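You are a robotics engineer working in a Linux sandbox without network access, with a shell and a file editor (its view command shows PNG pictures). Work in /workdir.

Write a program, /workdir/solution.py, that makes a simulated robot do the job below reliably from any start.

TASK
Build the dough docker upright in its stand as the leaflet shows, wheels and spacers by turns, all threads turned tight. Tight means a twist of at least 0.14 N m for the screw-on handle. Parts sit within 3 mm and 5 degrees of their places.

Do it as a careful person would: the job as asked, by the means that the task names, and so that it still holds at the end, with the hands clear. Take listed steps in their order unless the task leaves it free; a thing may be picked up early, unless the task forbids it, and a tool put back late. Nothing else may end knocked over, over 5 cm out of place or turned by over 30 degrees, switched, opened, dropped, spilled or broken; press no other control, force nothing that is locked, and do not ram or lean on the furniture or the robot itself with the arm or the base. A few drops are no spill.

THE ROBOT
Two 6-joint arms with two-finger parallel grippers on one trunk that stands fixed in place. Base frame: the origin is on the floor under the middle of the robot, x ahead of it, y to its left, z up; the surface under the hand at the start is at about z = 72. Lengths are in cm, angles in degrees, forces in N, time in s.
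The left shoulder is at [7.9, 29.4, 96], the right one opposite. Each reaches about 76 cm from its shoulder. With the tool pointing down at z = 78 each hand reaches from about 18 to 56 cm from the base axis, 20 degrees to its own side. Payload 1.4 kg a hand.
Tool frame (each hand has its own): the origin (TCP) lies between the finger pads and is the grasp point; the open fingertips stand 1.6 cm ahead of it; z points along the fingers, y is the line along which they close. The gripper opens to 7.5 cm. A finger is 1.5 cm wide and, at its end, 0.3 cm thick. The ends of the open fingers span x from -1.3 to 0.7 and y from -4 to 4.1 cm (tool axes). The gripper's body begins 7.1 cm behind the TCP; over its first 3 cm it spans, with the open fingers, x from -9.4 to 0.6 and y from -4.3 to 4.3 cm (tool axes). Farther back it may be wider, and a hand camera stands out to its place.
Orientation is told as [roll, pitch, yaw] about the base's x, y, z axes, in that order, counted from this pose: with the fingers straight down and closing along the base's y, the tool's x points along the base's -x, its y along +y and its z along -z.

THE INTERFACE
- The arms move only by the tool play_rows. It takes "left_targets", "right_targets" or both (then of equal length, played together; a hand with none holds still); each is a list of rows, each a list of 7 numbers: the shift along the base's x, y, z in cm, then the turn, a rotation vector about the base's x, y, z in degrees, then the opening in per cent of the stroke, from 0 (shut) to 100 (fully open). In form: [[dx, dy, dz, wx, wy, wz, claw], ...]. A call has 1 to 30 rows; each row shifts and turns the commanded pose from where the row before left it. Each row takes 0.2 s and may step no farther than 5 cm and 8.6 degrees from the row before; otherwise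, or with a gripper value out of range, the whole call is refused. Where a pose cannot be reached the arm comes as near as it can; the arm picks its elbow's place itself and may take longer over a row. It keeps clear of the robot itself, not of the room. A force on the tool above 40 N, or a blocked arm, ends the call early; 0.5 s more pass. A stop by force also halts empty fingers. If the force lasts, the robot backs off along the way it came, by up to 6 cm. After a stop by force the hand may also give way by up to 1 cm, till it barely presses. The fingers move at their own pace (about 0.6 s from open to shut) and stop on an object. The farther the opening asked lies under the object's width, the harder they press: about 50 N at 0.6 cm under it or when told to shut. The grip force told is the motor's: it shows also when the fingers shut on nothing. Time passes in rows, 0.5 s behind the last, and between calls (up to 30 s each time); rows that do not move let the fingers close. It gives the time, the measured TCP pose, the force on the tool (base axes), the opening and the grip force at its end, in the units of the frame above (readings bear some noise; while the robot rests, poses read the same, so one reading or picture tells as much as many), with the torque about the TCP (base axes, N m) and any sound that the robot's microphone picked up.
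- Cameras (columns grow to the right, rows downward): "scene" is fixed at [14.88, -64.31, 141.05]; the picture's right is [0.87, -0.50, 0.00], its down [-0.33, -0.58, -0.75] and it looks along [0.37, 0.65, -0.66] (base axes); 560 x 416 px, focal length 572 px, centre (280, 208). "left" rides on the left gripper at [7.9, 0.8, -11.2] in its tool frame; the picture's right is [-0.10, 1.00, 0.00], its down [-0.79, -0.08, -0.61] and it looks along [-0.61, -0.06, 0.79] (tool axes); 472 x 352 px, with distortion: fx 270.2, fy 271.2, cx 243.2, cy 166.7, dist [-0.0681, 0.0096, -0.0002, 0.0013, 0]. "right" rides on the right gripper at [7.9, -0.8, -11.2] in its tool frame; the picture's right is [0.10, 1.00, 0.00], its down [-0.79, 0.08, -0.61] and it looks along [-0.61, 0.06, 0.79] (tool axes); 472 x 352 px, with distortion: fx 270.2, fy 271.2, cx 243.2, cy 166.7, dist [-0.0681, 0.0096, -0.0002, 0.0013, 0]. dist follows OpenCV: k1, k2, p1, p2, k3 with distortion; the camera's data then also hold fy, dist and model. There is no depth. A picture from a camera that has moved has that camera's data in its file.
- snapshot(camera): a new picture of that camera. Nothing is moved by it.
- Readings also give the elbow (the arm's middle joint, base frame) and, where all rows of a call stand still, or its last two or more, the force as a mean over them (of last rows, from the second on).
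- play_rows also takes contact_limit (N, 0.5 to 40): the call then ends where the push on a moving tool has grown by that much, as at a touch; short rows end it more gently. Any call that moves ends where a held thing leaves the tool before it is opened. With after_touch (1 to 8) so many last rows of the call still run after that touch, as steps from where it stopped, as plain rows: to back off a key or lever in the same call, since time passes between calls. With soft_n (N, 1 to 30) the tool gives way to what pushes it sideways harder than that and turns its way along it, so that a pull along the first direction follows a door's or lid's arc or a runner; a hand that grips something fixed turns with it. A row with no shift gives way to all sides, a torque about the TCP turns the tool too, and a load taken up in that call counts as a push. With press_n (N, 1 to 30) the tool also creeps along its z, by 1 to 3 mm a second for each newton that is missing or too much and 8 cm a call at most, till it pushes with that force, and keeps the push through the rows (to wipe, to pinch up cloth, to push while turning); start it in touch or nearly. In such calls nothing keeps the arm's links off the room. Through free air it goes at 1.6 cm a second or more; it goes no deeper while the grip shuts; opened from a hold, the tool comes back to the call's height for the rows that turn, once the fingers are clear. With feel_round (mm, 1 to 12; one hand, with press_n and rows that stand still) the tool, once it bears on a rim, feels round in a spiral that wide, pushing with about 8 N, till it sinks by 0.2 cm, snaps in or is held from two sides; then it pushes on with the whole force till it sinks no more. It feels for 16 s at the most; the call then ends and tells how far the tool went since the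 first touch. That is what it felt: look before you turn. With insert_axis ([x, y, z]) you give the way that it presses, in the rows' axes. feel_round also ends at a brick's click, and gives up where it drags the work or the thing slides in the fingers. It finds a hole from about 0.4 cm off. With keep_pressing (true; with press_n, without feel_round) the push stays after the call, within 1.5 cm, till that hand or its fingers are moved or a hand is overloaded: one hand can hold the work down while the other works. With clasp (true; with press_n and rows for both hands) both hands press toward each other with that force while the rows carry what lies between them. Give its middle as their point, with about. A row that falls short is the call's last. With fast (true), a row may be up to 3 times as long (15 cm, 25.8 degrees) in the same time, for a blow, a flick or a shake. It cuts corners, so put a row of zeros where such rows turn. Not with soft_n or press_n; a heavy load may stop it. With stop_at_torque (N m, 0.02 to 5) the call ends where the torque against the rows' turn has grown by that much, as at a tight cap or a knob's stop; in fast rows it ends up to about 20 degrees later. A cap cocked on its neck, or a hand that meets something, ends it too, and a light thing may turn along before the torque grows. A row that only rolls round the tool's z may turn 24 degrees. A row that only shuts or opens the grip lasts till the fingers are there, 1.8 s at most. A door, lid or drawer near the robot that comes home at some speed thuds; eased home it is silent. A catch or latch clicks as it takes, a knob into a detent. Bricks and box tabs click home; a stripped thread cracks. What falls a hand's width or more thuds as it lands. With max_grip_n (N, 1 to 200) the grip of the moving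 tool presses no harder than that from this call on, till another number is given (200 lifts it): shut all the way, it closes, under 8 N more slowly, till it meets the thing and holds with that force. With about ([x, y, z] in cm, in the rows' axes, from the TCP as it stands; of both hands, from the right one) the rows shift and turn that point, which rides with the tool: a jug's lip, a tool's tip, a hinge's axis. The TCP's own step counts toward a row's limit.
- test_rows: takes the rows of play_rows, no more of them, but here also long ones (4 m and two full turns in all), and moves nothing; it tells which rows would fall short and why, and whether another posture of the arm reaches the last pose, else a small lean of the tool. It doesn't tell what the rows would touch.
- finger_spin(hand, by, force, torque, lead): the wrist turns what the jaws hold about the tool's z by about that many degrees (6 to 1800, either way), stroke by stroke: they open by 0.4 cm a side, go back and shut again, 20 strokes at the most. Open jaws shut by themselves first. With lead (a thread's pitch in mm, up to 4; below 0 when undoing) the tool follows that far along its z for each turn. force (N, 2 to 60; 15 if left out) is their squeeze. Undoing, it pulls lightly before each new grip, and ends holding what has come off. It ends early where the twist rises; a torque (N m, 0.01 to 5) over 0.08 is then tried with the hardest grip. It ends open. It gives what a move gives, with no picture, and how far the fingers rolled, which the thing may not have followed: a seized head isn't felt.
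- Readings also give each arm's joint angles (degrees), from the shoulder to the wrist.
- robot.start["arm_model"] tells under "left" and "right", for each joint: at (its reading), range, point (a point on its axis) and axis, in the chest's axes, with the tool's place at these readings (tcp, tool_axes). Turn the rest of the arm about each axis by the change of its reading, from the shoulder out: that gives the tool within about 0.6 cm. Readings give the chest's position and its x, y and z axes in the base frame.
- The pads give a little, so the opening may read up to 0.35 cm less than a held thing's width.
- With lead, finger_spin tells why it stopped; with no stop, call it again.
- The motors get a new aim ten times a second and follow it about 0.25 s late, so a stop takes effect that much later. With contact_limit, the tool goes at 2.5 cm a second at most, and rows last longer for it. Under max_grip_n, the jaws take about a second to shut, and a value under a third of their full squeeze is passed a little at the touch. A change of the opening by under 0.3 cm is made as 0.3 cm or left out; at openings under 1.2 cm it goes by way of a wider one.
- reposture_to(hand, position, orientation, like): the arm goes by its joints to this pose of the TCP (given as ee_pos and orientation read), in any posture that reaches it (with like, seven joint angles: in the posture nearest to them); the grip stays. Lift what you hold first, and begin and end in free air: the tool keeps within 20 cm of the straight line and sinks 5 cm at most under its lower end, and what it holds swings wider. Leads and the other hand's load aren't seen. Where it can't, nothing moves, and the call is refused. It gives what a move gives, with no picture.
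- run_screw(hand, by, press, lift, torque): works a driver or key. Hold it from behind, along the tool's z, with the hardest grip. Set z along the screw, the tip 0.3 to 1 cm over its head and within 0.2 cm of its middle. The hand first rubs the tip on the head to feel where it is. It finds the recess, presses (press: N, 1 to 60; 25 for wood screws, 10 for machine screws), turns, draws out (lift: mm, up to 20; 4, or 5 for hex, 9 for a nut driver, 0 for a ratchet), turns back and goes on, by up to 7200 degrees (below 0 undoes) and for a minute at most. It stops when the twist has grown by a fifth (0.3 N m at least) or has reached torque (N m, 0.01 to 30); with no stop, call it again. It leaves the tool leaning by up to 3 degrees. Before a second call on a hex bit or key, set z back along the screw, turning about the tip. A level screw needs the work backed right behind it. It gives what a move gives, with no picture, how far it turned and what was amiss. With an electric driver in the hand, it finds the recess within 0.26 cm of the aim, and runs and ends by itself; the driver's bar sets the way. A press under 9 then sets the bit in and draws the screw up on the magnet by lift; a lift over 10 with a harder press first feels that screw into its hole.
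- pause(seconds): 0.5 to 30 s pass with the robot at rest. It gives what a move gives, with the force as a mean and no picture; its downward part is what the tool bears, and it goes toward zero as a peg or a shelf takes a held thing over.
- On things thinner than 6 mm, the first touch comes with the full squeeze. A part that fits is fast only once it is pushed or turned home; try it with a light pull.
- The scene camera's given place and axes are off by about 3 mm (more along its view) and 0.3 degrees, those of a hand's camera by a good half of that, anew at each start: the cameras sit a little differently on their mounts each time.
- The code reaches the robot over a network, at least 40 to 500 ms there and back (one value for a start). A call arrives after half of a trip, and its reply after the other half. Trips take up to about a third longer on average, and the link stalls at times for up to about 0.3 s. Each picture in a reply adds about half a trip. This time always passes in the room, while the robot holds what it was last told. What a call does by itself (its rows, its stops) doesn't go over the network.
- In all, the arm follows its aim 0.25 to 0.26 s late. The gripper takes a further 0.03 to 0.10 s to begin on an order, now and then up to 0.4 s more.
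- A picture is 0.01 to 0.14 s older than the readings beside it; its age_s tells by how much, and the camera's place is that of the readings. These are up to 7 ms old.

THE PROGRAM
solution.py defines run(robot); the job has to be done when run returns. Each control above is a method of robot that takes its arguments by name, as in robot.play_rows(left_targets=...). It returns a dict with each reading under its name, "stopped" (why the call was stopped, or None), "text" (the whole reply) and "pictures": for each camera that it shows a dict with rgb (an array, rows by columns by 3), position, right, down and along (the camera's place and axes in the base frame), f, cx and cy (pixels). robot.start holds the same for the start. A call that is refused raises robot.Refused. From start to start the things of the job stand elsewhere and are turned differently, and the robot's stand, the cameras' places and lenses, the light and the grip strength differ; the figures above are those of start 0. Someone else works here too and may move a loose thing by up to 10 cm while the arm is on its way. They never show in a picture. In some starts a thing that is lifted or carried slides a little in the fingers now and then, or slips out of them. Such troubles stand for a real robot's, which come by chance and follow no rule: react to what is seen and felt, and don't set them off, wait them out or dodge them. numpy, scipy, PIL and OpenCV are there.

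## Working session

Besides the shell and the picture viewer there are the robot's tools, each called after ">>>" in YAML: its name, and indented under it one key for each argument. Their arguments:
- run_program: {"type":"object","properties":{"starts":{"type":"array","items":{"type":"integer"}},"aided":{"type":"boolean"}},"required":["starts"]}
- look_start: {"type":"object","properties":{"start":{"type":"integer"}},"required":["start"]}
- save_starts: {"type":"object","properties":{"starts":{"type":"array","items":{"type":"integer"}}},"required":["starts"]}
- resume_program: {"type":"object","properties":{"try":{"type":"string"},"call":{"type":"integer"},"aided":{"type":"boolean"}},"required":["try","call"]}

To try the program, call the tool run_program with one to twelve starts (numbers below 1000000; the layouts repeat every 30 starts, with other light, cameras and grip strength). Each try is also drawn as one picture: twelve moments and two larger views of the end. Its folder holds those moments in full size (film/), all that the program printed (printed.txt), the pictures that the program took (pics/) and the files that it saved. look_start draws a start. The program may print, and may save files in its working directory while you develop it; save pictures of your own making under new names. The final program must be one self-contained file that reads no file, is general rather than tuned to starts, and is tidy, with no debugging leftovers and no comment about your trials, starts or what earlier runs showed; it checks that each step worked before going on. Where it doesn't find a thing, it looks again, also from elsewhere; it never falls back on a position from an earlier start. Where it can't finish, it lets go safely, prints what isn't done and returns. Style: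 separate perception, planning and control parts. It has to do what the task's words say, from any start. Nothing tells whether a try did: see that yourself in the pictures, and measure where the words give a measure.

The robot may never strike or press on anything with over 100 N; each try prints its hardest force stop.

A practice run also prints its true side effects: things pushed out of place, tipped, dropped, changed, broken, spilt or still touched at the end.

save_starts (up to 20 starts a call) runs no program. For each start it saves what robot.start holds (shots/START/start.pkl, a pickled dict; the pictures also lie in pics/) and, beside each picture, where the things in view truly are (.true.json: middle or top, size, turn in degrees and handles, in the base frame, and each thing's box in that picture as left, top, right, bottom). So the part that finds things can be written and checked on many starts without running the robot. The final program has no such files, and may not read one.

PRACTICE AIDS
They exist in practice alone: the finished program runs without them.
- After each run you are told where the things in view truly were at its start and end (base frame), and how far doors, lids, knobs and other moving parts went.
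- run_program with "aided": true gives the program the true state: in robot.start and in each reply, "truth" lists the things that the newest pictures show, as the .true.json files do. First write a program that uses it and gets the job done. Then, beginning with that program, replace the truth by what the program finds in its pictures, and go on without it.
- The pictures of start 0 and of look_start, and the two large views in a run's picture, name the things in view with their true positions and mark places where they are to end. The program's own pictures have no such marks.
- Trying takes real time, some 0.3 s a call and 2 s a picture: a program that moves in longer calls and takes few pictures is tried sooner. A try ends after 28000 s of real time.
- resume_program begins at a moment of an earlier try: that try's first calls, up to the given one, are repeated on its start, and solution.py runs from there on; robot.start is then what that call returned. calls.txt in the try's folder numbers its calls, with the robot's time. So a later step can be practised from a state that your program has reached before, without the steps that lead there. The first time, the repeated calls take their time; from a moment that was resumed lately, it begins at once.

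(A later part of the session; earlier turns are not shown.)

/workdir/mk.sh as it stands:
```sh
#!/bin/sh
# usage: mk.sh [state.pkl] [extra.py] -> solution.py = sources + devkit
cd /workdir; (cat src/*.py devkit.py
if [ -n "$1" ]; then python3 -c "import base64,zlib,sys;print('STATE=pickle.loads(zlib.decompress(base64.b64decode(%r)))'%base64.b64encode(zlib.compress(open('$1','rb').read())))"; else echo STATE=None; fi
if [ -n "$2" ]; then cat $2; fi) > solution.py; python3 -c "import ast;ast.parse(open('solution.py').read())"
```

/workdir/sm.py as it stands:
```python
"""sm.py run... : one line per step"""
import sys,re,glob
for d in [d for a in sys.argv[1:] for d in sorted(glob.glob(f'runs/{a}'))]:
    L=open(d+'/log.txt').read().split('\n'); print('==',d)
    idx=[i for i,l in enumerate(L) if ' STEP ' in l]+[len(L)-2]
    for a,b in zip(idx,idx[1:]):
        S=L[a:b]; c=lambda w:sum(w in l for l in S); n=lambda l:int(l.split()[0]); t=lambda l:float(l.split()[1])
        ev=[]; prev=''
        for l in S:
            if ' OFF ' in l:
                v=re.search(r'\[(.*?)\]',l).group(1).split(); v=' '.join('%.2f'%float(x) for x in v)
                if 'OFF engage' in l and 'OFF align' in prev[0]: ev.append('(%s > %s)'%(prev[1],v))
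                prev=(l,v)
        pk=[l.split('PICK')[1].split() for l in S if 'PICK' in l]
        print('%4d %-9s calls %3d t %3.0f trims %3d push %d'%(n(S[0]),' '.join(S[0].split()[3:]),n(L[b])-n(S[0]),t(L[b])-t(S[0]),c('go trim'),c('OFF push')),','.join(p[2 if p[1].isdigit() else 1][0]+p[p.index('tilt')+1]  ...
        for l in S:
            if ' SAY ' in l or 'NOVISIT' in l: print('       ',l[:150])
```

```bash
cd /workdir && (timeout 570 python3 fake.py $(seq 0 14) > /tmp/f1.txt 2>&1 &  timeout 570 python3 fake.py $(seq 15 29) > /tmp/f2.txt 2>&1; wait); cat /tmp/f1.txt /tmp/f2.txt | cut -c1-220
```

```text
0 S10 spi:r0.8 whe:l0.1 spa:r0.1 whe:l0.1 spa:l0.6 whe:l0.1 spa:r0.6 whe:l0.5 spa:l0.9 whe:l0.9 han:r1.6 calls 314 pics 176 t 677 20s
1 S10 spi:r0.6 whe:l0.1 spa:r0.0 whe:l0.1 spa:r0.0 whe:l0.1 spa:r0.1 whe:l0.1 spa:r0.2 whe:l0.1 han:r1.4 LAY han:r1.4 calls 323 pics 182 t 682 19s
2 S18 spi:r0.5 whe:l0.1 spa:r0.0 whe:l0.1 spa:r0.1 whe:l0.1 spa:r0.8 whe:l0.5 spa:l0.8 whe:l1.0 han:r2.8 calls 325 pics 184 t 711 29s
3 S17 spi:r0.5 whe:l0.0 spa:r0.0 whe:l0.1 spa:r0.0 whe:l0.1 spa:r0.1 whe:l0.2 spa:r1.0 whe:l1.1 han:r0.1 LAY han:r2.4 calls 334 pics 188 t 722 22s
4 S10 spi:r0.2 whe:l0.0 spa:r0.5 whe:l0.0 spa:r0.1 whe:l0.1 spa:r0.9 whe:l0.1 spa:r0.9 whe:l0.1 han:r0.1 LAY han:l1.3 calls 325 pics 181 t 697 20s
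5 S17 spi:r0.2 whe:l0.1 spa:r0.0 whe:l0.1 spa:r0.1 whe:l0.1 spa:r0.8 whe:l1.0 spa:l1.9 whe:l1.0 han:r2.5 calls 320 pics 183 t 691 22s
6 S10 spi:r0.6 whe:l0.0 spa:r0.0 whe:l0.0 spa:r0.1 whe:l0.1 spa:r1.1 whe:l0.6 spa:r1.1 LAY spa:r0.0 whe:l0.9 han:r0.1 LAY han:l1.6 calls 338 pics 187 t 732 25s
7 S17 spi:r0.4 whe:l0.0 spa:r0.1 whe:l0.0 spa:r0.1 whe:l0.1 spa:l0.9 whe:l0.8 spa:r1.1 LAY spa:r0.7 whe:l0.9 han:r2.1 calls 331 pics 188 t 703 22s
8 S17 spi:r0.5 whe:l0.0 spa:r0.1 whe:l0.1 spa:r0.1 whe:l0.1 spa:r0.9 whe:l0.2 spa:r1.1 LAY spa:r0.0 whe:l1.2 han:r2.1 calls 333 pics 188 t 712 28s
9 S35 spi:r0.2 whe:l0.1 spa:r0.0 whe:l0.1 spa:r0.1 whe:l0.2 spa:r0.1 whe:l0.8 spa:l2.7 whe:l1.3 han:l0.7 LAY han:r2.0 calls 358 pics 207 t 807 38s
10 S17 spi:r0.6 whe:l0.1 spa:r0.1 whe:l0.1 spa:r0.1 whe:l0.1 spa:r1.0 whe:l1.0 spa:r2.3 whe:l1.1 han:r0.1 LAY han:l1.6 calls 335 pics 188 t 729 21s
11 S10 spi:r0.4 whe:l0.0 spa:r0.3 whe:l0.1 spa:r0.4 whe:l0.1 spa:r1.0 whe:l0.9 spa:r2.0 whe:l1.0 han:r0.2 LAY han:r2.6 calls 328 pics 182 t 746 50s
12 S17 spi:r0.5 whe:l0.0 spa:r0.1 whe:l0.1 spa:r0.1 whe:l0.1 spa:r1.0 whe:l0.9 spa:r1.0 whe:r1.3 han:r2.9 calls 321 pics 183 t 698 27s
13 S10 spi:r0.4 whe:l0.0 spa:r0.1 whe:l0.1 spa:r0.5 whe:l0.1 spa:l1.5 whe:l0.9 spa:r1.7 whe:l1.0 han:r0.1 LAY han:r3.0 calls 325 pics 181 t 706 27s
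14 S35 spi:r0.6 whe:l0.1 spa:r0.1 whe:l0.1 spa:r0.1 whe:l0.2 spa:r1.4 LAY spa:r0.1 whe:l0.5 spa:r5.9 whe:l1.3 han:r3.3 calls 352 pics 206 t 777 27s
15 S17 spi:r0.5 whe:l0.1 spa:r0.0 whe:l0.1 spa:r0.1 whe:l0.2 spa:r0.8 whe:l0.2 spa:r1.2 whe:l1.4 han:r2.6 calls 319 pics 182 t 693 26s
16 S10 spi:r0.4 whe:l0.1 spa:r0.1 whe:l0.1 spa:r0.1 whe:l0.2 spa:r1.5 whe:l0.8 spa:r1.1 LAY spa:r0.7 whe:l1.0 han:r2.5 calls 325 pics 181 t 706 27s
17 S10 spi:r0.6 whe:l0.1 spa:r0.1 whe:l0.1 spa:r0.1 whe:l0.2 spa:l0.7 whe:l0.6 spa:r1.1 LAY spa:r0.3 whe:l1.0 han:r4.0 calls 323 pics 182 t 694 25s
18 S10 spi:r0.6 whe:l0.1 spa:r0.0 whe:l0.1 spa:r0.1 whe:l0.2 spa:r0.1 whe:l1.0 spa:r1.1 whe:r1.3 han:r2.5 calls 311 pics 175 t 693 34s
19 S10 spi:r0.3 whe:l0.1 spa:r0.0 whe:l0.1 spa:r0.0 whe:l0.1 spa:r0.1 whe:l0.9 spa:r0.8 whe:l0.9 han:r1.8 calls 311 pics 176 t 667 18s
20 S10 spi:r0.5 whe:l0.3 spa:r0.1 whe:l0.3 spa:r0.1 whe:l0.5 spa:r0.3 whe:l0.5 spa:r0.8 whe:l2.1 han:r2.0 calls 313 pics 176 t 667 17s
21 S18 spi:r1.1 whe:l0.1 spa:r0.1 whe:l0.1 spa:r0.1 whe:l0.1 spa:r0.2 whe:l0.8 spa:r1.0 LAY spa:r0.1 whe:l0.9 han:r1.4 calls 335 pics 190 t 724 34s
22 S17 spi:r0.3 whe:l0.0 spa:r0.0 whe:l0.1 spa:r0.6 whe:l0.1 spa:r0.8 whe:l0.9 spa:r0.9 whe:l1.0 han:r2.2 calls 319 pics 182 t 686 26s
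23 S10 spi:r0.4 whe:l0.1 spa:r0.1 whe:l0.1 spa:r0.3 whe:l0.1 spa:r0.4 whe:l1.0 spa:l1.3 whe:l1.0 han:r2.1 calls 315 pics 176 t 688 26s
24 S10 spi:r0.4 whe:l0.1 spa:r0.1 whe:l0.1 spa:r0.1 whe:l0.2 spa:r0.1 whe:l0.2 spa:r0.5 whe:l0.2 han:r2.7 calls 311 pics 175 t 664 24s
25 S10 spi:r1.1 whe:l0.1 spa:r0.0 whe:l0.1 spa:r0.1 whe:l0.1 spa:r0.4 whe:l0.4 spa:r1.0 whe:l1.0 han:l3.2 calls 313 pics 176 t 675 18s
26 S10 spi:r0.2 whe:l0.0 spa:r0.0 whe:l0.1 spa:r0.0 whe:l0.1 spa:r0.7 whe:l0.1 spa:r0.8 whe:l0.9 han:r2.0 calls 311 pics 175 t 669 22s
27 S17 spi:r0.6 whe:l0.0 spa:r0.1 whe:l0.0 spa:r0.1 whe:l0.1 spa:r1.4 whe:r0.7 spa:r2.8 whe:l0.9 han:r2.9 calls 320 pics 182 t 684 25s
28 S10 spi:r0.5 whe:l0.0 spa:r0.0 whe:l0.1 spa:r0.0 whe:l0.1 spa:r0.1 whe:l0.8 spa:r1.0 LAY spa:r0.0 whe:l1.0 han:r4.3 calls 325 pics 182 t 696 25s
29 S10 spi:r0.6 whe:l0.1 spa:r0.1 whe:l0.1 spa:r0.4 whe:l0.1 spa:r0.9 whe:l0.1 spa:r1.3 whe:l0.5 han:r0.1 LAY han:r2.0 calls 324 pics 182 t 686 20s
```

```bash
cd /workdir && ./mk.sh
```

```text
(no output)
```

>>> run_program:
  starts: [170,158,151,161,162,166,167,168,172,175,178,179]
  aided: true

```text
start 170: the program ran to its end; ended at 1039 s after 575 calls; force stops 0; side effects: none; picture: runs/030_start170/film.png
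truly, at the start (base frame, cm): docker stand middle [47.9, -5.4, 74.6], turned 105.0 degrees; docker spindle middle [44.2, -39.6, 83.9], turned -91.0 degrees; spiked wheel middle [37.1, 9.1, 73.5], turned 115.0 degrees; red spacer middle [50.0, -40.2, 73.5], turned -82.0 degrees; spiked wheel middle [38.5, 28.2, 73.9], turned -143.0 degrees; red spacer middle [37.2, -21.5, 73.5], turned 86.0 degrees; spiked wheel middle [62.4, 29.9, 73.6], turned 60.0 degrees; red spacer middle [32.0, -32.6, 73.5], turned -36.0 degrees; spiked wheel middle [49.0, 21.1, 73.9], turned 153.0 degrees; red spacer middle [58.0, -37.7, 73.5], turned 84.0 degrees; spiked wheel middle [49.1, 10.0, 73.7], turned 50.0 degrees; screw-on handle middle [52.3, -33.0, 74.2], turned 59.0 degrees; docker parts board middle [42.3, -32.6, 73.7], turned -91.0 degrees; spiked wheel board middle [45.5, 24.0, 72.5], turned -90.0 degrees; docker leaflet middle [73.8, -33.1, 85.3], turned -96.0 degrees
truly, at the end (base frame, cm): docker stand middle [47.9, -5.4, 74.6], turned 105.0 degrees; docker spindle middle [47.9, -5.4, 84.1], turned -77.0 degrees; spiked wheel middle [47.9, -5.4, 84.3], turned 131.0 degrees; red spacer middle [47.9, -5.4, 88.4], turned -39.0 degrees; spiked wheel middle [47.9, -5.4, 89.8], turned -180.0 degrees; red spacer middle [47.9, -5.4, 85.7], turned 101.0 degrees; spiked wheel middle [47.9, -5.4, 92.6], turned 18.0 degrees; red spacer middle [47.9, -5.4, 91.2], turned -54.0 degrees; spiked wheel middle [47.9, -5.4, 81.5], turned 117.0 degrees; red spacer middle [47.9, -5.4, 82.9], turned 121.0 degrees; spiked wheel middle [47.9, -5.4, 87.0], turned 70.0 degrees; screw-on handle middle [47.9, -5.4, 97.5], turned -110.0 degrees; docker parts board middle [42.2, -32.6, 73.7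], turned -90.0 degrees; spiked wheel board middle [45.5, 24.0, 72.5], turned -90.0 degrees; red towel middle [49.9, 50.2, 74.2], its own corners [[45.6, 39.7, 74.6], [58.8, 43.7, 72.3], [50.9, 46.4, 78.0], [40.0, 60.9, 72.3]], 19% lying open
[575] END t 1038.4 cpu 160

start 158: the program ran to its end; ended at 852 s after 568 calls; force stops 0; side effects: none; picture: runs/030_start158/film.png
truly, at the start (base frame, cm): docker stand middle [37.0, 1.9, 74.6], turned -95.0 degrees; docker spindle middle [35.3, -35.0, 83.9], turned -92.0 degrees; spiked wheel middle [29.0, 14.5, 73.6], turned 91.0 degrees; red spacer middle [44.0, -38.2, 73.5], turned 9.0 degrees; spiked wheel middle [26.1, 35.7, 73.9], turned -21.0 degrees; red spacer middle [21.1, -18.6, 73.5], turned 14.0 degrees; spiked wheel middle [49.3, 37.7, 73.9], turned 154.0 degrees; red spacer middle [34.6, -29.7, 73.5], turned -173.0 degrees; spiked wheel middle [39.3, 31.2, 73.9], turned -47.0 degrees; red spacer middle [47.2, -34.1, 73.5], turned -125.0 degrees; spiked wheel middle [45.8, 21.2, 73.9], turned 54.0 degrees; screw-on handle middle [32.5, -19.8, 74.2], turned -66.0 degrees; docker parts board middle [33.5, -27.9, 73.7], turned -92.0 degrees; red towel middle [39.9, 55.2, 74.2], its own corners [[35.6, 44.7, 74.6], [48.8, 48.7, 72.3], [40.9, 51.4, 78.0], [30.0, 66.0, 72.3]], 19% lying open; spiked wheel board middle [35.8, 29.2, 72.5], turned -89.0 degrees; docker leaflet middle [67.2, -13.0, 85.3], turned -86.0 degrees
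truly, at the end (base frame, cm): docker stand middle [37.0, 1.9, 74.6], turned -95.0 degrees; docker spindle middle [37.1, 1.9, 84.1], turned -6.0 degrees; spiked wheel middle [37.0, 1.9, 89.8], turned 105.0 degrees; red spacer middle [37.0, 1.9, 88.4], turned 69.0 degrees; spiked wheel middle [37.0, 1.9, 92.6], turned -4.0 degrees; red spacer middle [37.0, 1.9, 85.7], turned -21.0 degrees; spiked wheel middle [37.0, 1.9, 81.5], turned 92.0 degrees; red spacer middle [37.0, 1.9, 91.2], turned -72.0 degrees; spiked wheel middle [37.0, 1.9, 87.0], turned -88.0 degrees; red spacer middle [37.0, 1.9, 82.9], turned -64.0 degrees; spiked wheel middle [37.0, 1.9, 84.3], turned 15.0 degrees; screw-on handle middle [37.1, 1.9, 97.5], turned -85.0 degrees; docker parts board middle [33.5, -27.9, 73.7], turned -92.0 degrees; spiked wheel board middle [35.8, 29.2, 72.5], turned -89.0 degrees; red towel middle [39.9, 55.2, 74.2], its own corners [[35.6, 44.7, 74.6], [48.8, 48.7, 72.3], [40.9, 51.4, 78.0], [30.0, 66.0, 72.3]], 19% lying open
[568] END t 851.6 cpu 102

start 151: the program ran to its end; ended at 927 s after 611 calls; force stops 0; side effects: none; picture: runs/030_start151/film.png
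truly, at the start (base frame, cm): docker stand middle [41.4, 3.4, 74.6], turned -78.0 degrees; docker spindle middle [46.7, -30.6, 83.9], turned -87.0 degrees; spiked wheel middle [40.0, 23.8, 73.9], turned 118.0 degrees; red spacer middle [58.2, -31.2, 73.5], turned 153.0 degrees; spiked wheel middle [43.9, 35.7, 73.9], turned 113.0 degrees; red spacer middle [35.5, -10.9, 73.5], turned 60.0 degrees; spiked wheel middle [62.6, 36.9, 73.9], turned -70.0 degrees; red spacer middle [35.8, -23.5, 73.5], turned -30.0 degrees; spiked wheel middle [53.8, 31.6, 73.9], turned -56.0 degrees; red spacer middle [53.5, -26.8, 73.5], turned 121.0 degrees; spiked wheel middle [48.4, 21.3, 73.9], turned -6.0 degrees; screw-on handle middle [59.0, -12.0, 74.2], turned -21.0 degrees; docker parts board middle [44.4, -23.7, 73.7], turned -87.0 degrees; spiked wheel board middle [50.1, 30.1, 72.5], turned -98.0 degrees
truly, at the end (base frame, cm): docker stand middle [41.4, 3.4, 74.6], turned -78.0 degrees; docker spindle middle [41.4, 3.4, 84.1], turned -79.0 degrees; spiked wheel middle [41.4, 3.4, 81.5], turned 86.0 degrees; red spacer middle [41.4, 3.4, 85.7], turned -161.0 degrees; spiked wheel middle [41.4, 3.3, 89.8], turned 70.0 degrees; red spacer middle [41.4, 3.4, 88.4], turned 61.0 degrees; spiked wheel middle [41.4, 3.3, 92.6], turned -123.0 degrees; red spacer middle [41.4, 3.3, 91.2], turned 0.0 degrees; spiked wheel middle [41.4, 3.4, 84.3], turned -91.0 degrees; red spacer middle [41.4, 3.4, 82.9], turned 152.0 degrees; spiked wheel middle [41.4, 3.3, 87.0], turned -29.0 degrees; screw-on handle middle [41.4, 3.4, 97.5], turned -92.0 degrees; docker parts board middle [44.4, -23.7, 73.7], turned -87.0 degrees; spiked wheel board middle [50.1, 30.1, 72.5], turned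 -98.0 degrees; red towel middle [49.9, 60.2, 74.2], its own corners [[45.6, 49.7, 74.6], [58.8, 53.7, 72.3], [50.9, 56.4, 78.0], [40.0, 70.9, 72.3]], 19% lying open
[121] the wheel hangs on the shoulder of the spindle.
[611] END t 926.8 cpu 126

start 161: the program ran to its end; ended at 662 s after 357 calls; force stops 0; side effects: none; picture: runs/030_start161/film.png
truly, at the start (base frame, cm): docker stand middle [30.1, 9.6, 74.6], turned -119.0 degrees; docker spindle middle [34.7, -25.5, 83.9], turned -92.0 degrees; spiked wheel middle [29.5, 25.9, 73.9], turned 56.0 degrees; red spacer middle [45.1, -29.3, 73.5], turned -92.0 degrees; spiked wheel middle [28.5, 40.9, 73.9], turned 37.0 degrees; red spacer middle [25.6, -6.9, 73.5], turned -26.0 degrees; spiked wheel middle [50.0, 45.5, 73.9], turned -59.0 degrees; red spacer middle [26.8, -18.6, 73.5], turned 138.0 degrees; spiked wheel middle [40.5, 42.2, 73.9], turned 7.0 degrees; red spacer middle [45.3, -22.8, 73.5], turned -92.0 degrees; spiked wheel middle [40.6, 31.9, 73.9], turned 174.0 degrees; screw-on handle middle [41.1, -26.0, 74.2], turned 62.0 degrees; docker parts board middle [32.9, -18.4, 73.7], turned -92.0 degrees; spiked wheel board middle [38.9, 36.4, 72.5], turned -87.0 degrees; docker leaflet middle [63.8, -5.6, 85.3], turned -96.0 degrees
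truly, at the end (base frame, cm): docker stand middle [30.1, 9.6, 74.6], turned -119.0 degrees; docker spindle middle [30.0, 9.6, 84.1], turned -28.0 degrees; spiked wheel middle [29.5, 25.9, 73.9], turned 56.0 degrees; red spacer middle [30.0, 9.6, 82.9], turned -42.0 degrees; spiked wheel middle [30.0, 9.6, 89.9], turned -92.0 degrees; red spacer middle [30.0, 9.6, 85.7], turned 15.0 degrees; spiked wheel middle [30.0, 9.6, 84.3], turned -120.0 degrees; red spacer middle [26.8, -18.7, 73.5], turned 138.0 degrees; spiked wheel middle [30.0, 9.6, 87.1], turned -48.0 degrees; red spacer middle [30.0, 9.6, 88.5], turned -42.0 degrees; spiked wheel middle [30.0, 9.6, 81.5], turned 131.0 degrees; screw-on handle middle [41.1, -26.0, 74.2], turned 63.0 degrees; spiked wheel board middle [38.9, 36.4, 72.5], turned -87.0 degrees; docker parts board middle [32.9, -18.4, 73.7], turned -92.0 degrees; red towel middle [39.9, 65.2, 74.2], its own corners [[35.6, 54.7, 74.6], [48.8, 58.7, 72.3], [40.9, 61.4, 78.0], [30.0, 76.0, 72.3]], 19% lying open
[344] no grasp fits the spacer.
[344] no hand can get at the spacer.
[348] no grasp fits the spacer.
[348] no hand can get at the spacer.
[352] no grasp fits the spacer.
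[352] no hand can get at the spacer.
[356] no grasp fits the spacer.
[356] Not done: the spacer could not be fitted. Still to fit: spacer, wheel, handle.
[357] END t 661.8 cpu 93

start 162: the program ran to its end; ended at 1142 s after 603 calls; force stops 0; side effects: none; picture: runs/030_start162/film.png
truly, at the start (base frame, cm): docker stand middle [37.9, 7.2, 74.6], turned 176.0 degrees; docker spindle middle [37.9, -34.5, 83.9], turned -88.0 degrees; spiked wheel middle [25.8, 23.9, 73.9], turned -168.0 degrees; red spacer middle [49.6, -34.5, 73.5], turned -175.0 degrees; spiked wheel middle [30.3, 32.5, 73.9], turned -71.0 degrees; red spacer middle [27.4, -22.3, 73.5], turned 138.0 degrees; spiked wheel middle [48.5, 36.3, 73.9], turned 157.0 degrees; red spacer middle [29.6, -26.3, 73.5], turned -88.0 degrees; spiked wheel middle [39.7, 33.4, 73.9], turned -43.0 degrees; red spacer middle [46.5, -28.6, 73.5], turned -111.0 degrees; spiked wheel middle [45.0, 19.4, 73.9], turned -32.0 degrees; screw-on handle middle [45.6, -13.3, 74.2], turned 92.0 degrees; docker parts board middle [35.6, -27.5, 73.7], turned -88.0 degrees; docker leaflet middle [66.0, -13.5, 85.3], turned -86.0 degrees; spiked wheel board middle [36.4, 31.0, 72.5], turned -85.0 degrees
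truly, at the end (base frame, cm): docker stand middle [37.9, 7.2, 74.6], turned 176.0 degrees; docker spindle middle [37.9, 7.2, 84.1], turned -6.0 degrees; spiked wheel middle [37.8, 7.2, 92.6], turned -107.0 degrees; red spacer middle [37.8, 7.3, 85.7], turned -130.0 degrees; spiked wheel middle [37.8, 7.2, 89.8], turned -45.0 degrees; red spacer middle [37.8, 7.2, 91.2], turned 82.0 degrees; spiked wheel middle [37.8, 7.3, 84.3], turned 106.0 degrees; red spacer middle [37.8, 7.2, 88.4], turned -60.0 degrees; spiked wheel middle [37.8, 7.2, 81.5], turned -85.0 degrees; red spacer middle [37.8, 7.3, 82.9], turned -69.0 degrees; spiked wheel middle [37.8, 7.2, 87.0], turned -60.0 degrees; screw-on handle middle [37.9, 7.2, 97.5], turned -84.0 degrees; spiked wheel board middle [36.4, 31.0, 72.5], turned -85.0 degrees; docker parts board middle [35.6, -27.5, 73.7], turned -88.0 degrees; red towel middle [39.9, 60.2, 74.2], its own corners [[35.6, 49.7, 74.6], [48.8, 53.7, 72.3], [40.9, 56.4, 78.0], [30.0, 71.0, 72.3]], 19% lying open; docker leaflet middle [66.0, -13.5, 85.3], turned -86.0 degrees
[217] the spacer hangs on the shoulder of the spindle.
[603] END t 1141.7 cpu 156

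start 166: the program ran to its end; ended at 994 s after 609 calls; force stops 0; side effects: none; picture: runs/030_start166/film.png
truly, at the start (base frame, cm): docker stand middle [33.6, -5.3, 74.6], turned -139.0 degrees; docker spindle middle [36.7, -39.3, 83.9], turned -84.0 degrees; spiked wheel middle [24.8, 10.2, 73.9], turned -147.0 degrees; red spacer middle [47.5, -41.7, 73.5], turned -84.0 degrees; spiked wheel middle [27.3, 21.5, 73.9], turned -9.0 degrees; red spacer middle [21.8, -25.3, 73.5], turned 129.0 degrees; spiked wheel middle [50.2, 31.8, 73.5], turned -78.0 degrees; red spacer middle [24.6, -31.3, 73.5], turned 83.0 degrees; spiked wheel middle [36.5, 26.7, 73.9], turned -20.0 degrees; red spacer middle [37.0, -31.8, 73.5], turned -120.0 degrees; spiked wheel middle [36.5, 10.0, 73.9], turned -165.0 degrees; screw-on handle middle [41.9, -22.1, 74.2], turned 158.0 degrees; docker parts board middle [34.0, -32.5, 73.7], turned -84.0 degrees; spiked wheel board middle [33.8, 21.9, 72.5], turned -83.0 degrees; docker leaflet middle [68.6, -28.9, 85.3], turned -94.0 degrees
truly, at the end (base frame, cm): docker stand middle [33.6, -5.3, 74.6], turned -139.0 degrees; docker spindle middle [33.6, -5.3, 84.1], turned -51.0 degrees; spiked wheel middle [33.6, -5.3, 84.3], turned 174.0 degrees; red spacer middle [33.6, -5.3, 85.7], turned -30.0 degrees; spiked wheel middle [33.6, -5.3, 89.8], turned 40.0 degrees; red spacer middle [33.6, -5.3, 91.2], turned 128.0 degrees; spiked wheel middle [33.6, -5.3, 87.0], turned -139.0 degrees; red spacer middle [33.6, -5.3, 88.4], turned -148.0 degrees; spiked wheel middle [33.6, -5.3, 92.6], turned -161.0 degrees; red spacer middle [33.6, -5.3, 82.9], turned -77.0 degrees; spiked wheel middle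 [33.6, -5.3, 81.5], turned 166.0 degrees; screw-on handle middle [33.6, -5.3, 97.5], turned -90.0 degrees; docker parts board middle [34.0, -32.5, 73.7], turned -84.0 degrees; spiked wheel board middle [33.8, 21.8, 72.5], turned -83.0 degrees; red towel middle [39.9, 50.2, 74.2], its own corners [[35.6, 39.7, 74.6], [48.8, 43.7, 72.3], [40.9, 46.4, 78.0], [30.0, 61.0, 72.3]], 19% lying open; docker leaflet middle [68.6, -28.9, 85.3], turned -94.0 degrees
[160] the wheel is not where it was.
[609] END t 993.9 cpu 130

start 167: the program ran to its end; ended at 1212 s after 607 calls; force stops 0; side effects: none; picture: runs/030_start167/film.png
truly, at the start (base frame, cm): docker stand middle [31.3, 0.4, 74.6], turned 96.0 degrees; docker spindle middle [36.6, -30.9, 83.9], turned -90.0 degrees; spiked wheel middle [33.8, 20.6, 73.9], turned 18.0 degrees; red spacer middle [47.1, -34.3, 73.5], turned -90.0 degrees; spiked wheel middle [27.2, 30.5, 73.9], turned 112.0 degrees; red spacer middle [28.7, -13.8, 73.5], turned -109.0 degrees; spiked wheel middle [49.3, 39.9, 73.9], turned 99.0 degrees; red spacer middle [21.8, -22.9, 73.5], turned 129.0 degrees; spiked wheel middle [42.0, 30.0, 73.9], turned 169.0 degrees; red spacer middle [47.9, -29.1, 73.5], turned 22.0 degrees; spiked wheel middle [44.3, 18.6, 73.6], turned -118.0 degrees; screw-on handle middle [31.5, -30.9, 74.2], turned -94.0 degrees; docker parts board middle [34.5, -23.9, 73.7], turned -90.0 degrees; spiked wheel board middle [37.8, 32.4, 72.5], turned -82.0 degrees; docker leaflet middle [65.0, -18.8, 85.3], turned -83.0 degrees
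truly, at the end (base frame, cm): docker stand middle [31.3, 0.4, 74.6], turned 96.0 degrees; docker spindle middle [31.3, 0.4, 84.1], turned 3.0 degrees; spiked wheel middle [31.3, 0.4, 89.8], turned -17.0 degrees; red spacer middle [31.3, 0.4, 82.9], turned -49.0 degrees; spiked wheel middle [31.3, 0.4, 92.6], turned -34.0 degrees; red spacer middle [31.3, 0.4, 88.4], turned -100.0 degrees; spiked wheel middle [31.3, 0.4, 84.3], turned 36.0 degrees; red spacer middle [31.3, 0.4, 91.2], turned 137.0 degrees; spiked wheel middle [31.3, 0.5, 81.5], turned 116.0 degrees; red spacer middle [31.3, 0.4, 85.7], turned 73.0 degrees; spiked wheel middle [31.3, 0.4, 87.0], turned -113.0 degrees; screw-on handle middle [31.3, 0.4, 97.5], turned -87.0 degrees; spiked wheel board middle [37.8, 32.4, 72.5], turned -82.0 degrees; docker parts board middle [34.4, -23.7, 73.7], turned -89.0 degrees; red towel middle [39.9, 60.2, 74.2], its own corners [[35.6, 49.7, 74.6], [48.8, 53.7, 72.3], [40.9, 56.4, 78.0], [30.0, 71.0, 72.3]], 19% lying open; docker leaflet middle [65.0, -18.8, 85.3], turned -83.0 degrees
[460] TEXT stopped in row 5 (right hand): the held thing left the tool; the commanded pose is now the measured one
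[461] a part slipped out of the right hand.
[607] END t 1211.7 cpu 107

start 168: the program ran to its end; ended at 906 s after 584 calls; force stops 0; side effects: none; picture: runs/030_start168/film.png
truly, at the start (base frame, cm): docker stand middle [32.5, -6.2, 74.6], turned 101.0 degrees; docker spindle middle [36.5, -38.8, 83.9], turned -88.0 degrees; spiked wheel middle [24.1, 18.5, 73.9], turned 93.0 degrees; red spacer middle [43.1, -41.7, 73.5], turned -125.0 degrees; spiked wheel middle [27.6, 29.0, 73.9], turned -149.0 degrees; red spacer middle [21.9, -25.7, 73.5], turned 167.0 degrees; spiked wheel middle [47.0, 32.5, 73.9], turned -62.0 degrees; red spacer middle [27.1, -28.8, 73.5], turned -20.0 degrees; spiked wheel middle [39.0, 26.0, 73.9], turned -48.0 degrees; red spacer middle [41.7, -30.7, 73.5], turned 19.0 degrees; spiked wheel middle [39.9, 9.4, 73.5], turned -8.0 degrees; screw-on handle middle [24.9, -40.6, 74.2], turned -132.0 degrees; spiked wheel board middle [35.5, 24.0, 72.5], turned -90.0 degrees; docker parts board middle [34.3, -31.8, 73.7], turned -88.0 degrees; docker leaflet middle [71.0, -19.0, 85.3], turned -92.0 degrees
truly, at the end (base frame, cm): docker stand middle [32.5, -6.2, 74.6], turned 101.0 degrees; docker spindle middle [32.5, -6.2, 84.1], turned 9.0 degrees; spiked wheel middle [32.5, -6.2, 92.6], turned 46.0 degrees; red spacer middle [32.5, -6.2, 85.7], turned -69.0 degrees; spiked wheel middle [32.5, -6.2, 89.8], turned -113.0 degrees; red spacer middle [32.5, -6.2, 88.4], turned 166.0 degrees; spiked wheel middle [32.5, -6.2, 81.5], turned -124.0 degrees; red spacer middle [32.5, -6.2, 91.2], turned 61.0 degrees; spiked wheel middle [32.6, -6.2, 84.3], turned -96.0 degrees; red spacer middle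 [32.5, -6.2, 82.9], turned 59.0 degrees; spiked wheel middle [32.5, -6.2, 87.0], turned 2.0 degrees; screw-on handle middle [32.5, -6.2, 97.5], turned -98.0 degrees; docker parts board middle [34.3, -31.8, 73.7], turned -88.0 degrees; spiked wheel board middle [35.5, 24.0, 72.5], turned -90.0 degrees; red towel middle [39.9, 50.2, 74.2], its own corners [[35.6, 39.7, 74.6], [48.7, 43.7, 72.3], [40.9, 46.4, 78.0], [30.0, 61.0, 72.3]], 19% lying open
[251] the spacer is not where it was.
[584] END t 906.2 cpu 103

start 172: the program ran to its end; ended at 939 s after 540 calls; force stops 0; side effects: none; picture: runs/030_start172/film.png
truly, at the start (base frame, cm): docker stand middle [37.0, 4.0, 74.6], turned 148.0 degrees; docker spindle middle [36.9, -32.4, 83.9], turned -93.0 degrees; spiked wheel middle [29.0, 18.3, 73.9], turned 180.0 degrees; red spacer middle [47.5, -31.4, 73.5], turned 178.0 degrees; spiked wheel middle [28.0, 34.6, 73.9], turned 170.0 degrees; red spacer middle [31.3, -19.5, 73.5], turned 123.0 degrees; spiked wheel middle [47.0, 37.5, 73.9], turned -62.0 degrees; red spacer middle [30.4, -25.5, 73.5], turned 155.0 degrees; spiked wheel middle [39.0, 31.0, 73.9], turned -48.0 degrees; red spacer middle [40.5, -28.5, 73.5], turned -77.0 degrees; spiked wheel middle [39.0, 21.0, 73.9], turned -34.0 degrees; screw-on handle middle [38.3, -14.5, 74.2], turned 95.0 degrees; docker parts board middle [35.3, -25.3, 73.7], turned -93.0 degrees; spiked wheel board middle [35.5, 29.0, 72.5], turned -90.0 degrees; docker leaflet middle [67.4, -14.7, 85.3], turned -97.0 degrees
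truly, at the end (base frame, cm): docker stand middle [37.0, 4.0, 74.6], turned 148.0 degrees; docker spindle middle [37.0, 4.0, 84.1], turned -34.0 degrees; spiked wheel middle [37.0, 4.0, 89.8], turned -139.0 degrees; red spacer middle [37.0, 4.0, 82.9], turned -137.0 degrees; spiked wheel middle [37.0, 4.0, 92.6], turned 31.0 degrees; red spacer middle [37.0, 4.0, 88.4], turned 86.0 degrees; spiked wheel middle [37.0, 4.0, 84.3], turned -114.0 degrees; red spacer middle [37.0, 4.0, 91.2], turned -100.0 degrees; spiked wheel middle [37.0, 4.0, 87.0], turned -97.0 degrees; red spacer middle [37.0, 4.0, 85.7], turned -76.0 degrees; spiked wheel middle [37.0, 3.9, 81.5], turned -56.0 degrees; screw-on handle middle [37.0, 4.0, 97.5], turned -85.0 degrees; spiked wheel board middle [35.5, 29.0, 72.5], turned -90.0 degrees; docker parts board middle [35.3, -25.3, 73.7], turned -93.0 degrees; red towel middle [39.9, 55.2, 74.2], its own corners [[35.6, 44.7, 74.6], [48.8, 48.7, 72.3], [40.9, 51.4, 78.0], [30.0, 66.0, 72.3]], 19% lying open
[540] END t 939.2 cpu 96

start 175: the program ran to its end; ended at 1117 s after 616 calls; force stops 0; side effects: none; picture: runs/030_start175/film.png
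truly, at the start (base frame, cm): docker stand middle [42.8, 6.0, 74.6], turned 5.0 degrees; docker spindle middle [43.0, -33.0, 83.9], turned -89.0 degrees; spiked wheel middle [28.1, 19.7, 73.5], turned 14.0 degrees; red spacer middle [51.8, -33.9, 73.5], turned -149.0 degrees; spiked wheel middle [28.2, 35.5, 73.9], turned 2.0 degrees; red spacer middle [35.8, -12.8, 73.5], turned -71.0 degrees; spiked wheel middle [56.2, 37.8, 73.6], turned 69.0 degrees; red spacer middle [28.3, -29.1, 73.5], turned 19.0 degrees; spiked wheel middle [37.4, 33.4, 73.9], turned 144.0 degrees; red spacer middle [47.3, -31.2, 73.5], turned -79.0 degrees; spiked wheel middle [42.3, 21.1, 73.9], turned 1.0 degrees; screw-on handle middle [28.8, -15.3, 74.2], turned 158.0 degrees; docker parts board middle [40.9, -26.0, 73.7], turned -89.0 degrees; spiked wheel board middle [39.1, 34.2, 72.5], turned -92.0 degrees; docker leaflet middle [76.7, -14.0, 85.3], turned -93.0 degrees
truly, at the end (base frame, cm): docker stand middle [42.8, 6.0, 74.6], turned 5.0 degrees; docker spindle middle [42.8, 6.0, 84.1], turned 3.0 degrees; spiked wheel middle [42.8, 6.0, 87.0], turned 63.0 degrees; red spacer middle [42.8, 6.0, 88.4], turned -98.0 degrees; spiked wheel middle [42.8, 6.0, 89.8], turned 34.0 degrees; red spacer middle [42.8, 5.9, 82.9], turned -68.0 degrees; spiked wheel middle [42.8, 6.0, 92.6], turned 27.0 degrees; red spacer middle [42.8, 6.0, 85.7], turned 144.0 degrees; spiked wheel middle [42.8, 5.9, 84.3], turned 98.0 degrees; red spacer middle [42.8, 6.0, 91.2], turned -47.0 degrees; spiked wheel middle [42.8, 5.9, 81.5], turned -17.0 degrees; screw-on handle middle [42.8, 6.0, 97.5], turned -96.0 degrees; spiked wheel board middle [39.1, 34.2, 72.5], turned -92.0 degrees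; docker parts board middle [40.9, -26.0, 73.7], turned -89.0 degrees; red towel middle [44.9, 60.2, 74.2], its own corners [[40.6, 49.7, 74.6], [53.8, 53.7, 72.3], [45.9, 56.4, 78.0], [35.0, 71.0, 72.3]], 19% lying open
[616] END t 1116.7 cpu 165

start 178: the program ran to its end; ended at 903 s after 584 calls; force stops 0; side effects: none; picture: runs/030_start178/film.png
truly, at the start (base frame, cm): docker stand middle [35.1, 2.3, 74.6], turned -89.0 degrees; docker spindle middle [36.7, -33.6, 83.9], turned -87.0 degrees; spiked wheel middle [30.2, 20.3, 73.9], turned -116.0 degrees; red spacer middle [45.1, -37.0, 73.5], turned 55.0 degrees; spiked wheel middle [28.6, 34.2, 73.9], turned -173.0 degrees; red spacer middle [33.6, -16.5, 73.5], turned 86.0 degrees; spiked wheel middle [50.4, 37.4, 73.9], turned -60.0 degrees; red spacer middle [22.8, -26.4, 73.5], turned 101.0 degrees; spiked wheel middle [42.6, 30.7, 73.9], turned -46.0 degrees; red spacer middle [49.9, -29.7, 73.5], turned 143.0 degrees; spiked wheel middle [40.9, 18.9, 73.9], turned -178.0 degrees; screw-on handle middle [37.1, -28.8, 74.2], turned 157.0 degrees; docker parts board middle [34.3, -26.7, 73.7], turned -87.0 degrees; docker leaflet middle [67.6, -10.3, 85.3], turned -84.0 degrees; spiked wheel board middle [39.2, 28.6, 72.5], turned -88.0 degrees
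truly, at the end (base frame, cm): docker stand middle [35.1, 2.3, 74.6], turned -89.0 degrees; docker spindle middle [35.1, 2.2, 84.1], turned 0.0 degrees; spiked wheel middle [35.1, 2.2, 89.8], turned -80.0 degrees; red spacer middle [35.1, 2.2, 82.9], turned 116.0 degrees; spiked wheel middle [35.1, 2.2, 92.6], turned -146.0 degrees; red spacer middle [35.1, 2.2, 85.7], turned 93.0 degrees; spiked wheel middle [35.1, 2.2, 87.0], turned -114.0 degrees; red spacer middle [35.1, 2.2, 88.4], turned 127.0 degrees; spiked wheel middle [35.1, 2.3, 81.5], turned -96.0 degrees; red spacer middle [35.1, 2.2, 91.2], turned -162.0 degrees; spiked wheel middle [35.1, 2.2, 84.3], turned 147.0 degrees; screw-on handle middle [35.1, 2.2, 97.5], turned -89.0 degrees; docker parts board middle [34.3, -26.7, 73.7], turned -87.0 degrees; spiked wheel board middle [39.2, 28.6, 72.5], turned -88.0 degrees; red towel middle [39.9, 55.2, 74.2], its own corners [[35.6, 44.7, 74.6], [48.8, 48.7, 72.3], [40.9, 51.4, 78.0], [30.0, 66.0, 72.3]], 19% lying open
[114] the fingers did not get hold of the spacer.
[184] the spacer is not where it was.
[584] END t 903.3 cpu 98

start 179: the program ran to its end; ended at 1061 s after 632 calls; force stops 0; side effects: none; picture: runs/030_start179/film.png
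truly, at the start (base frame, cm): docker stand middle [48.1, 2.3, 74.6], turned -130.0 degrees; docker spindle middle [44.9, -37.7, 83.9], turned -94.0 degrees; spiked wheel middle [42.5, 17.5, 73.9], turned 108.0 degrees; red spacer middle [48.9, -38.1, 73.5], turned 167.0 degrees; spiked wheel middle [35.8, 30.4, 73.9], turned 20.0 degrees; red spacer middle [42.7, -16.3, 73.1], turned -122.0 degrees; spiked wheel middle [59.6, 35.5, 73.9], turned 33.0 degrees; red spacer middle [32.0, -30.4, 73.5], turned -11.0 degrees; spiked wheel middle [47.6, 27.6, 73.9], turned 98.0 degrees; red spacer middle [55.6, -35.4, 73.5], turned -94.0 degrees; spiked wheel middle [52.9, 17.9, 73.9], turned 7.0 degrees; screw-on handle middle [34.1, -35.2, 74.2], turned -32.0 degrees; spiked wheel board middle [45.5, 29.0, 72.5], turned -90.0 degrees; docker parts board middle [43.4, -30.5, 73.7], turned -94.0 degrees
truly, at the end (base frame, cm): docker stand middle [48.1, 2.3, 74.6], turned -130.0 degrees; docker spindle middle [48.1, 2.3, 84.1], turned -43.0 degrees; spiked wheel middle [48.0, 2.3, 87.0], turned 85.0 degrees; red spacer middle [48.0, 2.3, 91.2], turned -156.0 degrees; spiked wheel middle [48.0, 2.3, 92.6], turned 21.0 degrees; red spacer middle [48.0, 2.3, 85.7], turned -176.0 degrees; spiked wheel middle [48.0, 2.3, 81.5], turned -10.0 degrees; red spacer middle [48.0, 2.3, 88.4], turned 112.0 degrees; spiked wheel middle [48.0, 2.3, 84.3], turned 49.0 degrees; red spacer middle [48.0, 2.3, 82.9], turned -48.0 degrees; spiked wheel middle [48.0, 2.3, 89.8], turned -15.0 degrees; screw-on handle middle [48.0, 2.3, 97.5], turned -102.0 degrees; docker parts board middle [43.4, -30.5, 73.7], turned -94.0 degrees; spiked wheel board middle [45.5, 29.0, 72.5], turned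 -90.0 degrees; red towel middle [49.9, 55.2, 74.2], its own corners [[45.6, 44.7, 74.6], [58.8, 48.7, 72.3], [50.9, 51.4, 78.0], [40.0, 65.9, 72.3]], 19% lying open
[210] the spacer cannot be brought to its seat as it is held.
[632] END t 1061.1 cpu 105
```

```bash
cd /workdir; python3 sm.py '030_*' | cut -c1-200 | grep -v "END t" | head -170
```

```text
== runs/030_start151
  30 spindle 0 calls  44 t  59 trims  10 push 1 r25 
  74 wheel 0   calls  75 t  86 trims  19 push 5 l31 
         121  193.5 SAY the wheel hangs on the shoulder of the spindle.
 149 spacer 1  calls  42 t  52 trims   7 push 2 r31 
 191 wheel 2   calls  37 t  44 trims   6 push 2 l31 
 228 spacer 3  calls  35 t  39 trims   4 push 2 r31 
 263 wheel 4   calls  39 t  45 trims   8 push 2 l31 
 302 spacer 5  calls  37 t  44 trims   3 push 3 r31 
 339 wheel 6   calls  39 t  44 trims   8 push 2 l31 
 378 spacer 7  calls  38 t  42 trims   7 push 2 r31 
 416 wheel 8   calls  36 t  41 trims   7 push 1 l31 
 452 handle 9  calls 159 t 346 trims  10 push 0 r24,r0 
== runs/030_start158
  30 spindle 0 calls  40 t  50 trims   8 push 1 r20 
  70 wheel 0   calls  36 t  45 trims   5 push 2 l31 
 106 spacer 1  calls  61 t  68 trims  11 push 2 r18,r31 
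 167 wheel 2   calls  35 t  43 trims   4 push 2 l31 
 202 spacer 3  calls  39 t  43 trims   8 push 2 r31 
 241 wheel 4   calls  40 t  51 trims   7 push 2 l31 
 281 spacer 5  calls  36 t  41 trims   5 push 2 r31 
 317 wheel 6   calls  40 t  46 trims   9 push 2 l31 
 357 spacer 7  calls  32 t  36 trims   1 push 2 r31 
 389 wheel 8   calls  40 t  51 trims  10 push 1 l31 
 429 handle 9  calls 139 t 315 trims   7 push 0 r0 
== runs/030_start161
  30 spindle 0 calls  39 t  68 trims   7 push 1 r25 
  69 wheel 0   calls  43 t  68 trims  10 push 2 l31 
 112 spacer 1  calls  38 t  61 trims   7 push 2 r31 
 150 wheel 2   calls  41 t  66 trims  10 push 2 l31 
 191 spacer 3  calls  44 t  89 trims   8 push 2 r31 
 235 wheel 4   calls  35 t  58 trims   4 push 2 l31 
 270 spacer 5  calls  39 t  70 trims   7 push 2 r31 
 309 wheel 6   calls  33 t  56 trims   2 push 2 l31 
 342 spacer 7  calls  15 t  52 trims   0 push 0 r31,r31,r31,r31 
         344  615.1 SAY no grasp fits the spacer.
         344  615.1 SAY no hand can get at the spacer.
         348  628.5 SAY no grasp fits the spacer.
         348  628.5 SAY no hand can get at the spacer.
         352  641.9 SAY no grasp fits the spacer.
         352  641.9 SAY no hand can get at the spacer.
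         356  655.5 SAY no grasp fits the spacer.
         356  655.5 SAY Not done: the spacer could not be fitted. Still to fit: spacer, wheel, handle.
== runs/030_start162
  30 spindle 0 calls  43 t  72 trims   9 push 1 r25 
  73 wheel 0   calls  35 t  57 trims   4 push 2 l31 
 108 spacer 1  calls  37 t  57 trims   6 push 2 r31 
 145 wheel 2   calls  36 t  55 trims   5 push 2 l31 
 181 spacer 3  calls  64 t  84 trims  11 push 5 r31 
         217  373.6 SAY the spacer hangs on the shoulder of the spindle.
 245 wheel 4   calls  39 t  60 trims   8 push 2 l31 
 284 spacer 5  calls  41 t  64 trims   9 push 2 l31 
 325 wheel 6   calls  35 t  58 trims   4 push 2 l31 
 360 spacer 7  calls  38 t  58 trims   7 push 2 r31 
 398 wheel 8   calls  34 t  60 trims   5 push 1 l31 
 432 handle 9  calls 171 t 434 trims   6 push 0 r0 
== runs/030_start166
  30 spindle 0 calls  41 t  57 trims   9 push 1 r20 
  71 wheel 0   calls  38 t  55 trims   7 push 2 l31 
 109 spacer 1  calls  49 t  58 trims  14 push 2 r31 
 158 wheel 2   calls  66 t  92 trims  22 push 2 l31,r31 
         160  253.4 SAY the wheel is not where it was.
 224 spacer 3  calls  41 t  49 trims   8 push 2 r31 
 265 wheel 4   calls  39 t  48 trims   8 push 2 l31 
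 304 spacer 5  calls  37 t  50 trims   6 push 2 r31 
 341 wheel 6   calls  37 t  49 trims   6 push 2 l31 
 378 spacer 7  calls  55 t  68 trims   6 push 2 r11,r24 
 433 wheel 8   calls  37 t  51 trims   8 push 1 l31 
 470 handle 9  calls 139 t 339 trims   8 push 0 r14 
== runs/030_start167
  30 spindle 0 calls  40 t  66 trims   8 push 1 r20 
  70 wheel 0   calls  45 t  76 trims  12 push 2 l31 
 115 spacer 1  calls  37 t  61 trims   6 push 2 r31 
 152 wheel 2   calls  37 t  64 trims   6 push 2 l31 
 189 spacer 3  calls  35 t  58 trims   4 push 2 r31 
 224 wheel 4   calls  34 t  57 trims   3 push 2 l31 
 258 spacer 5  calls  38 t  62 trims   7 push 2 l31 
 296 wheel 6   calls  40 t  72 trims   7 push 2 l24 
 336 spacer 7  calls  58 t  98 trims   5 push 2 r25,r31 
 394 wheel 8   calls  34 t  64 trims   5 push 1 l31 
 428 handle 9  calls 179 t 454 trims   8 push 0 r0,r14,r14 
         460  820.1 SAY TEXT stopped in row 5 (right hand): the held thing left the tool; the commanded pose is now the measured one
         461  821.9 SAY a part slipped out of the right hand.
== runs/030_start168
  30 spindle 0 calls  43 t  56 trims  11 push 1 r20 
  73 wheel 0   calls  34 t  45 trims   3 push 2 l31 
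 107 spacer 1  calls  39 t  45 trims   8 push 2 r31 
 146 wheel 2   calls  32 t  43 trims   1 push 2 l31 
 178 spacer 3  calls  39 t  45 trims   8 push 2 r31 
 217 wheel 4   calls  32 t  40 trims   1 push 2 l31 
 249 spacer 5  calls  56 t  76 trims   4 push 2 r31,r11,r31 
         251  341.4 SAY the spacer is not where it was.
 305 wheel 6   calls  37 t  48 trims   6 push 2 l31 
 342 spacer 7  calls  71 t  85 trims  13 push 2 r11,r31 
 413 wheel 8   calls  35 t  43 trims   6 push 1 r31 
 448 handle 9  calls 136 t 318 trims   3 push 0 r14 
== runs/030_start170
  30 spindle 0 calls  40 t  66 trims   6 push 1 r25 
  70 wheel 0   calls  40 t  67 trims   7 push 2 l38 
 110 spacer 1  calls  40 t  56 trims   7 push 2 r31 
 150 wheel 2   calls  34 t  52 trims   3 push 2 l38 
 184 spacer 3  calls  36 t  52 trims   5 push 2 r31 
 220 wheel 4   calls  36 t  52 trims   5 push 2 l38 
 256 spacer 5  calls  41 t  52 trims   8 push 2 r31 
 297 wheel 6   calls  39 t  57 trims   8 push 2 l38 
 336 spacer 7  calls  38 t  52 trims   7 push 2 r31 
 374 wheel 8   calls  57 t 103 trims   7 push 1 l45 
 431 handle 9  calls 144 t 347 trims   8 push 0 r0 
== runs/030_start172
  30 spindle 0 calls  41 t  64 trims   9 push 1 r20 
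  71 wheel 0   calls  36 t  54 trims   5 push 2 l31 
 107 spacer 1  calls  38 t  52 trims   7 push 2 r31 
 145 wheel 2   calls  32 t  50 trims   1 push 2 l31 
 177 spacer 3  calls  35 t  48 trims   4 push 2 r31 
 212 wheel 4   calls  37 t  54 trims   6 push 2 l31 
 249 spacer 5  calls  36 t  49 trims   5 push 2 r31 
 285 wheel 6   calls  40 t  57 trims   7 push 2 l31 
 325 spacer 7  calls  40 t  53 trims   9 push 2 r31 
 365 wheel 8   calls  31 t  49 trims   2 push 1 l31 
 396 handle 9  calls 144 t 346 trims  10 push 0 r0 
== runs/030_start175
  30 spindle 0 calls  42 t  68 trims   8 push 1 r30 
  72 wheel 0   calls  34 t  58 trims   3 push 2 l31 
 106 spacer 1  calls  40 t  63 trims   9 push 2 r31 
 146 wheel 2   calls  44 t  75 trims   9 push 2 l31 
 190 spacer 3  calls  40 t  62 trims   9 push 2 r31 
 230 wheel 4   calls  36 t  61 trims   5 push 2 l31 
 266 spacer 5  calls  36 t  54 trims   5 push 2 r31 
 302 wheel 6   calls  34 t  56 trims   3 push 2 l31 
 336 spacer 7  calls  75 t  87 trims  20 push 2 r31 
 411 wheel 8   calls  72 t 120 trims  16 push 1 l31 
 483 handle 9  calls 133 t 330 trims   3 push 0 r14 
== runs/030_start178
  30 spindle 0 calls  39 t  51 trims   7 push 1 r20 
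  69 wheel 0   calls  38 t  47 trims   7 push 2 l31 
 107 spacer 1  calls  43 t  51 trims   5 push 2 r31,r31 
         114  175.6 SAY the fingers did not get hold of the spacer.
 150 wheel 2   calls  32 t  42 trims   1 push 2 l31 
 182 spacer 3  calls  45 t  50 trims  12 push 2 r31,r24 
         184  262.1 SAY the spacer is not where it was.
 227 wheel 4   calls  38 t  46 trims   7 push 2 l31 
 265 spacer 5  calls  63 t  69 trims  12 push 3 r18,r31 
 328 wheel 6   calls  41 t  48 trims  10 push 2 l31 
 369 spacer 7  calls  37 t  41 trims   6 push 2 r31 
 406 wheel 8   calls  35 t  43 trims   6 push 1 l31 
 441 handle 9  calls 143 t 348 trims  10 push 0 r12 
== runs/030_start179
  30 spindle 0 calls  43 t  66 trims   9 push 1 r35 
  73 wheel 0   calls  48 t  62 trims  13 push 2 l31 
 121 spacer 1  calls  40 t  52 trims   9 push 2 r31 
 161 wheel 2   calls  36 t  55 trims   3 push 2 l31 
 197 spacer 3  calls  59 t  79 trims  11 push 2 r31,r31 
         210  321.2 SAY the spacer cannot be brought to its seat as it is held.
 256 wheel 4   calls  43 t  60 trims  10 push 2 l31 
 299 spacer 5  calls  54 t  67 trims  12 push 2 r31 
 353 wheel 6   calls  36 t  50 trims   5 push 2 l31 
 389 spacer 7  calls  52 t  62 trims  17 push 2 r31 
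 441 wheel 8   calls  32 t  47 trims   3 push 1 l31 
 473 handle 9  calls 159 t 392 trims  10 push 0 r0,r0 
```

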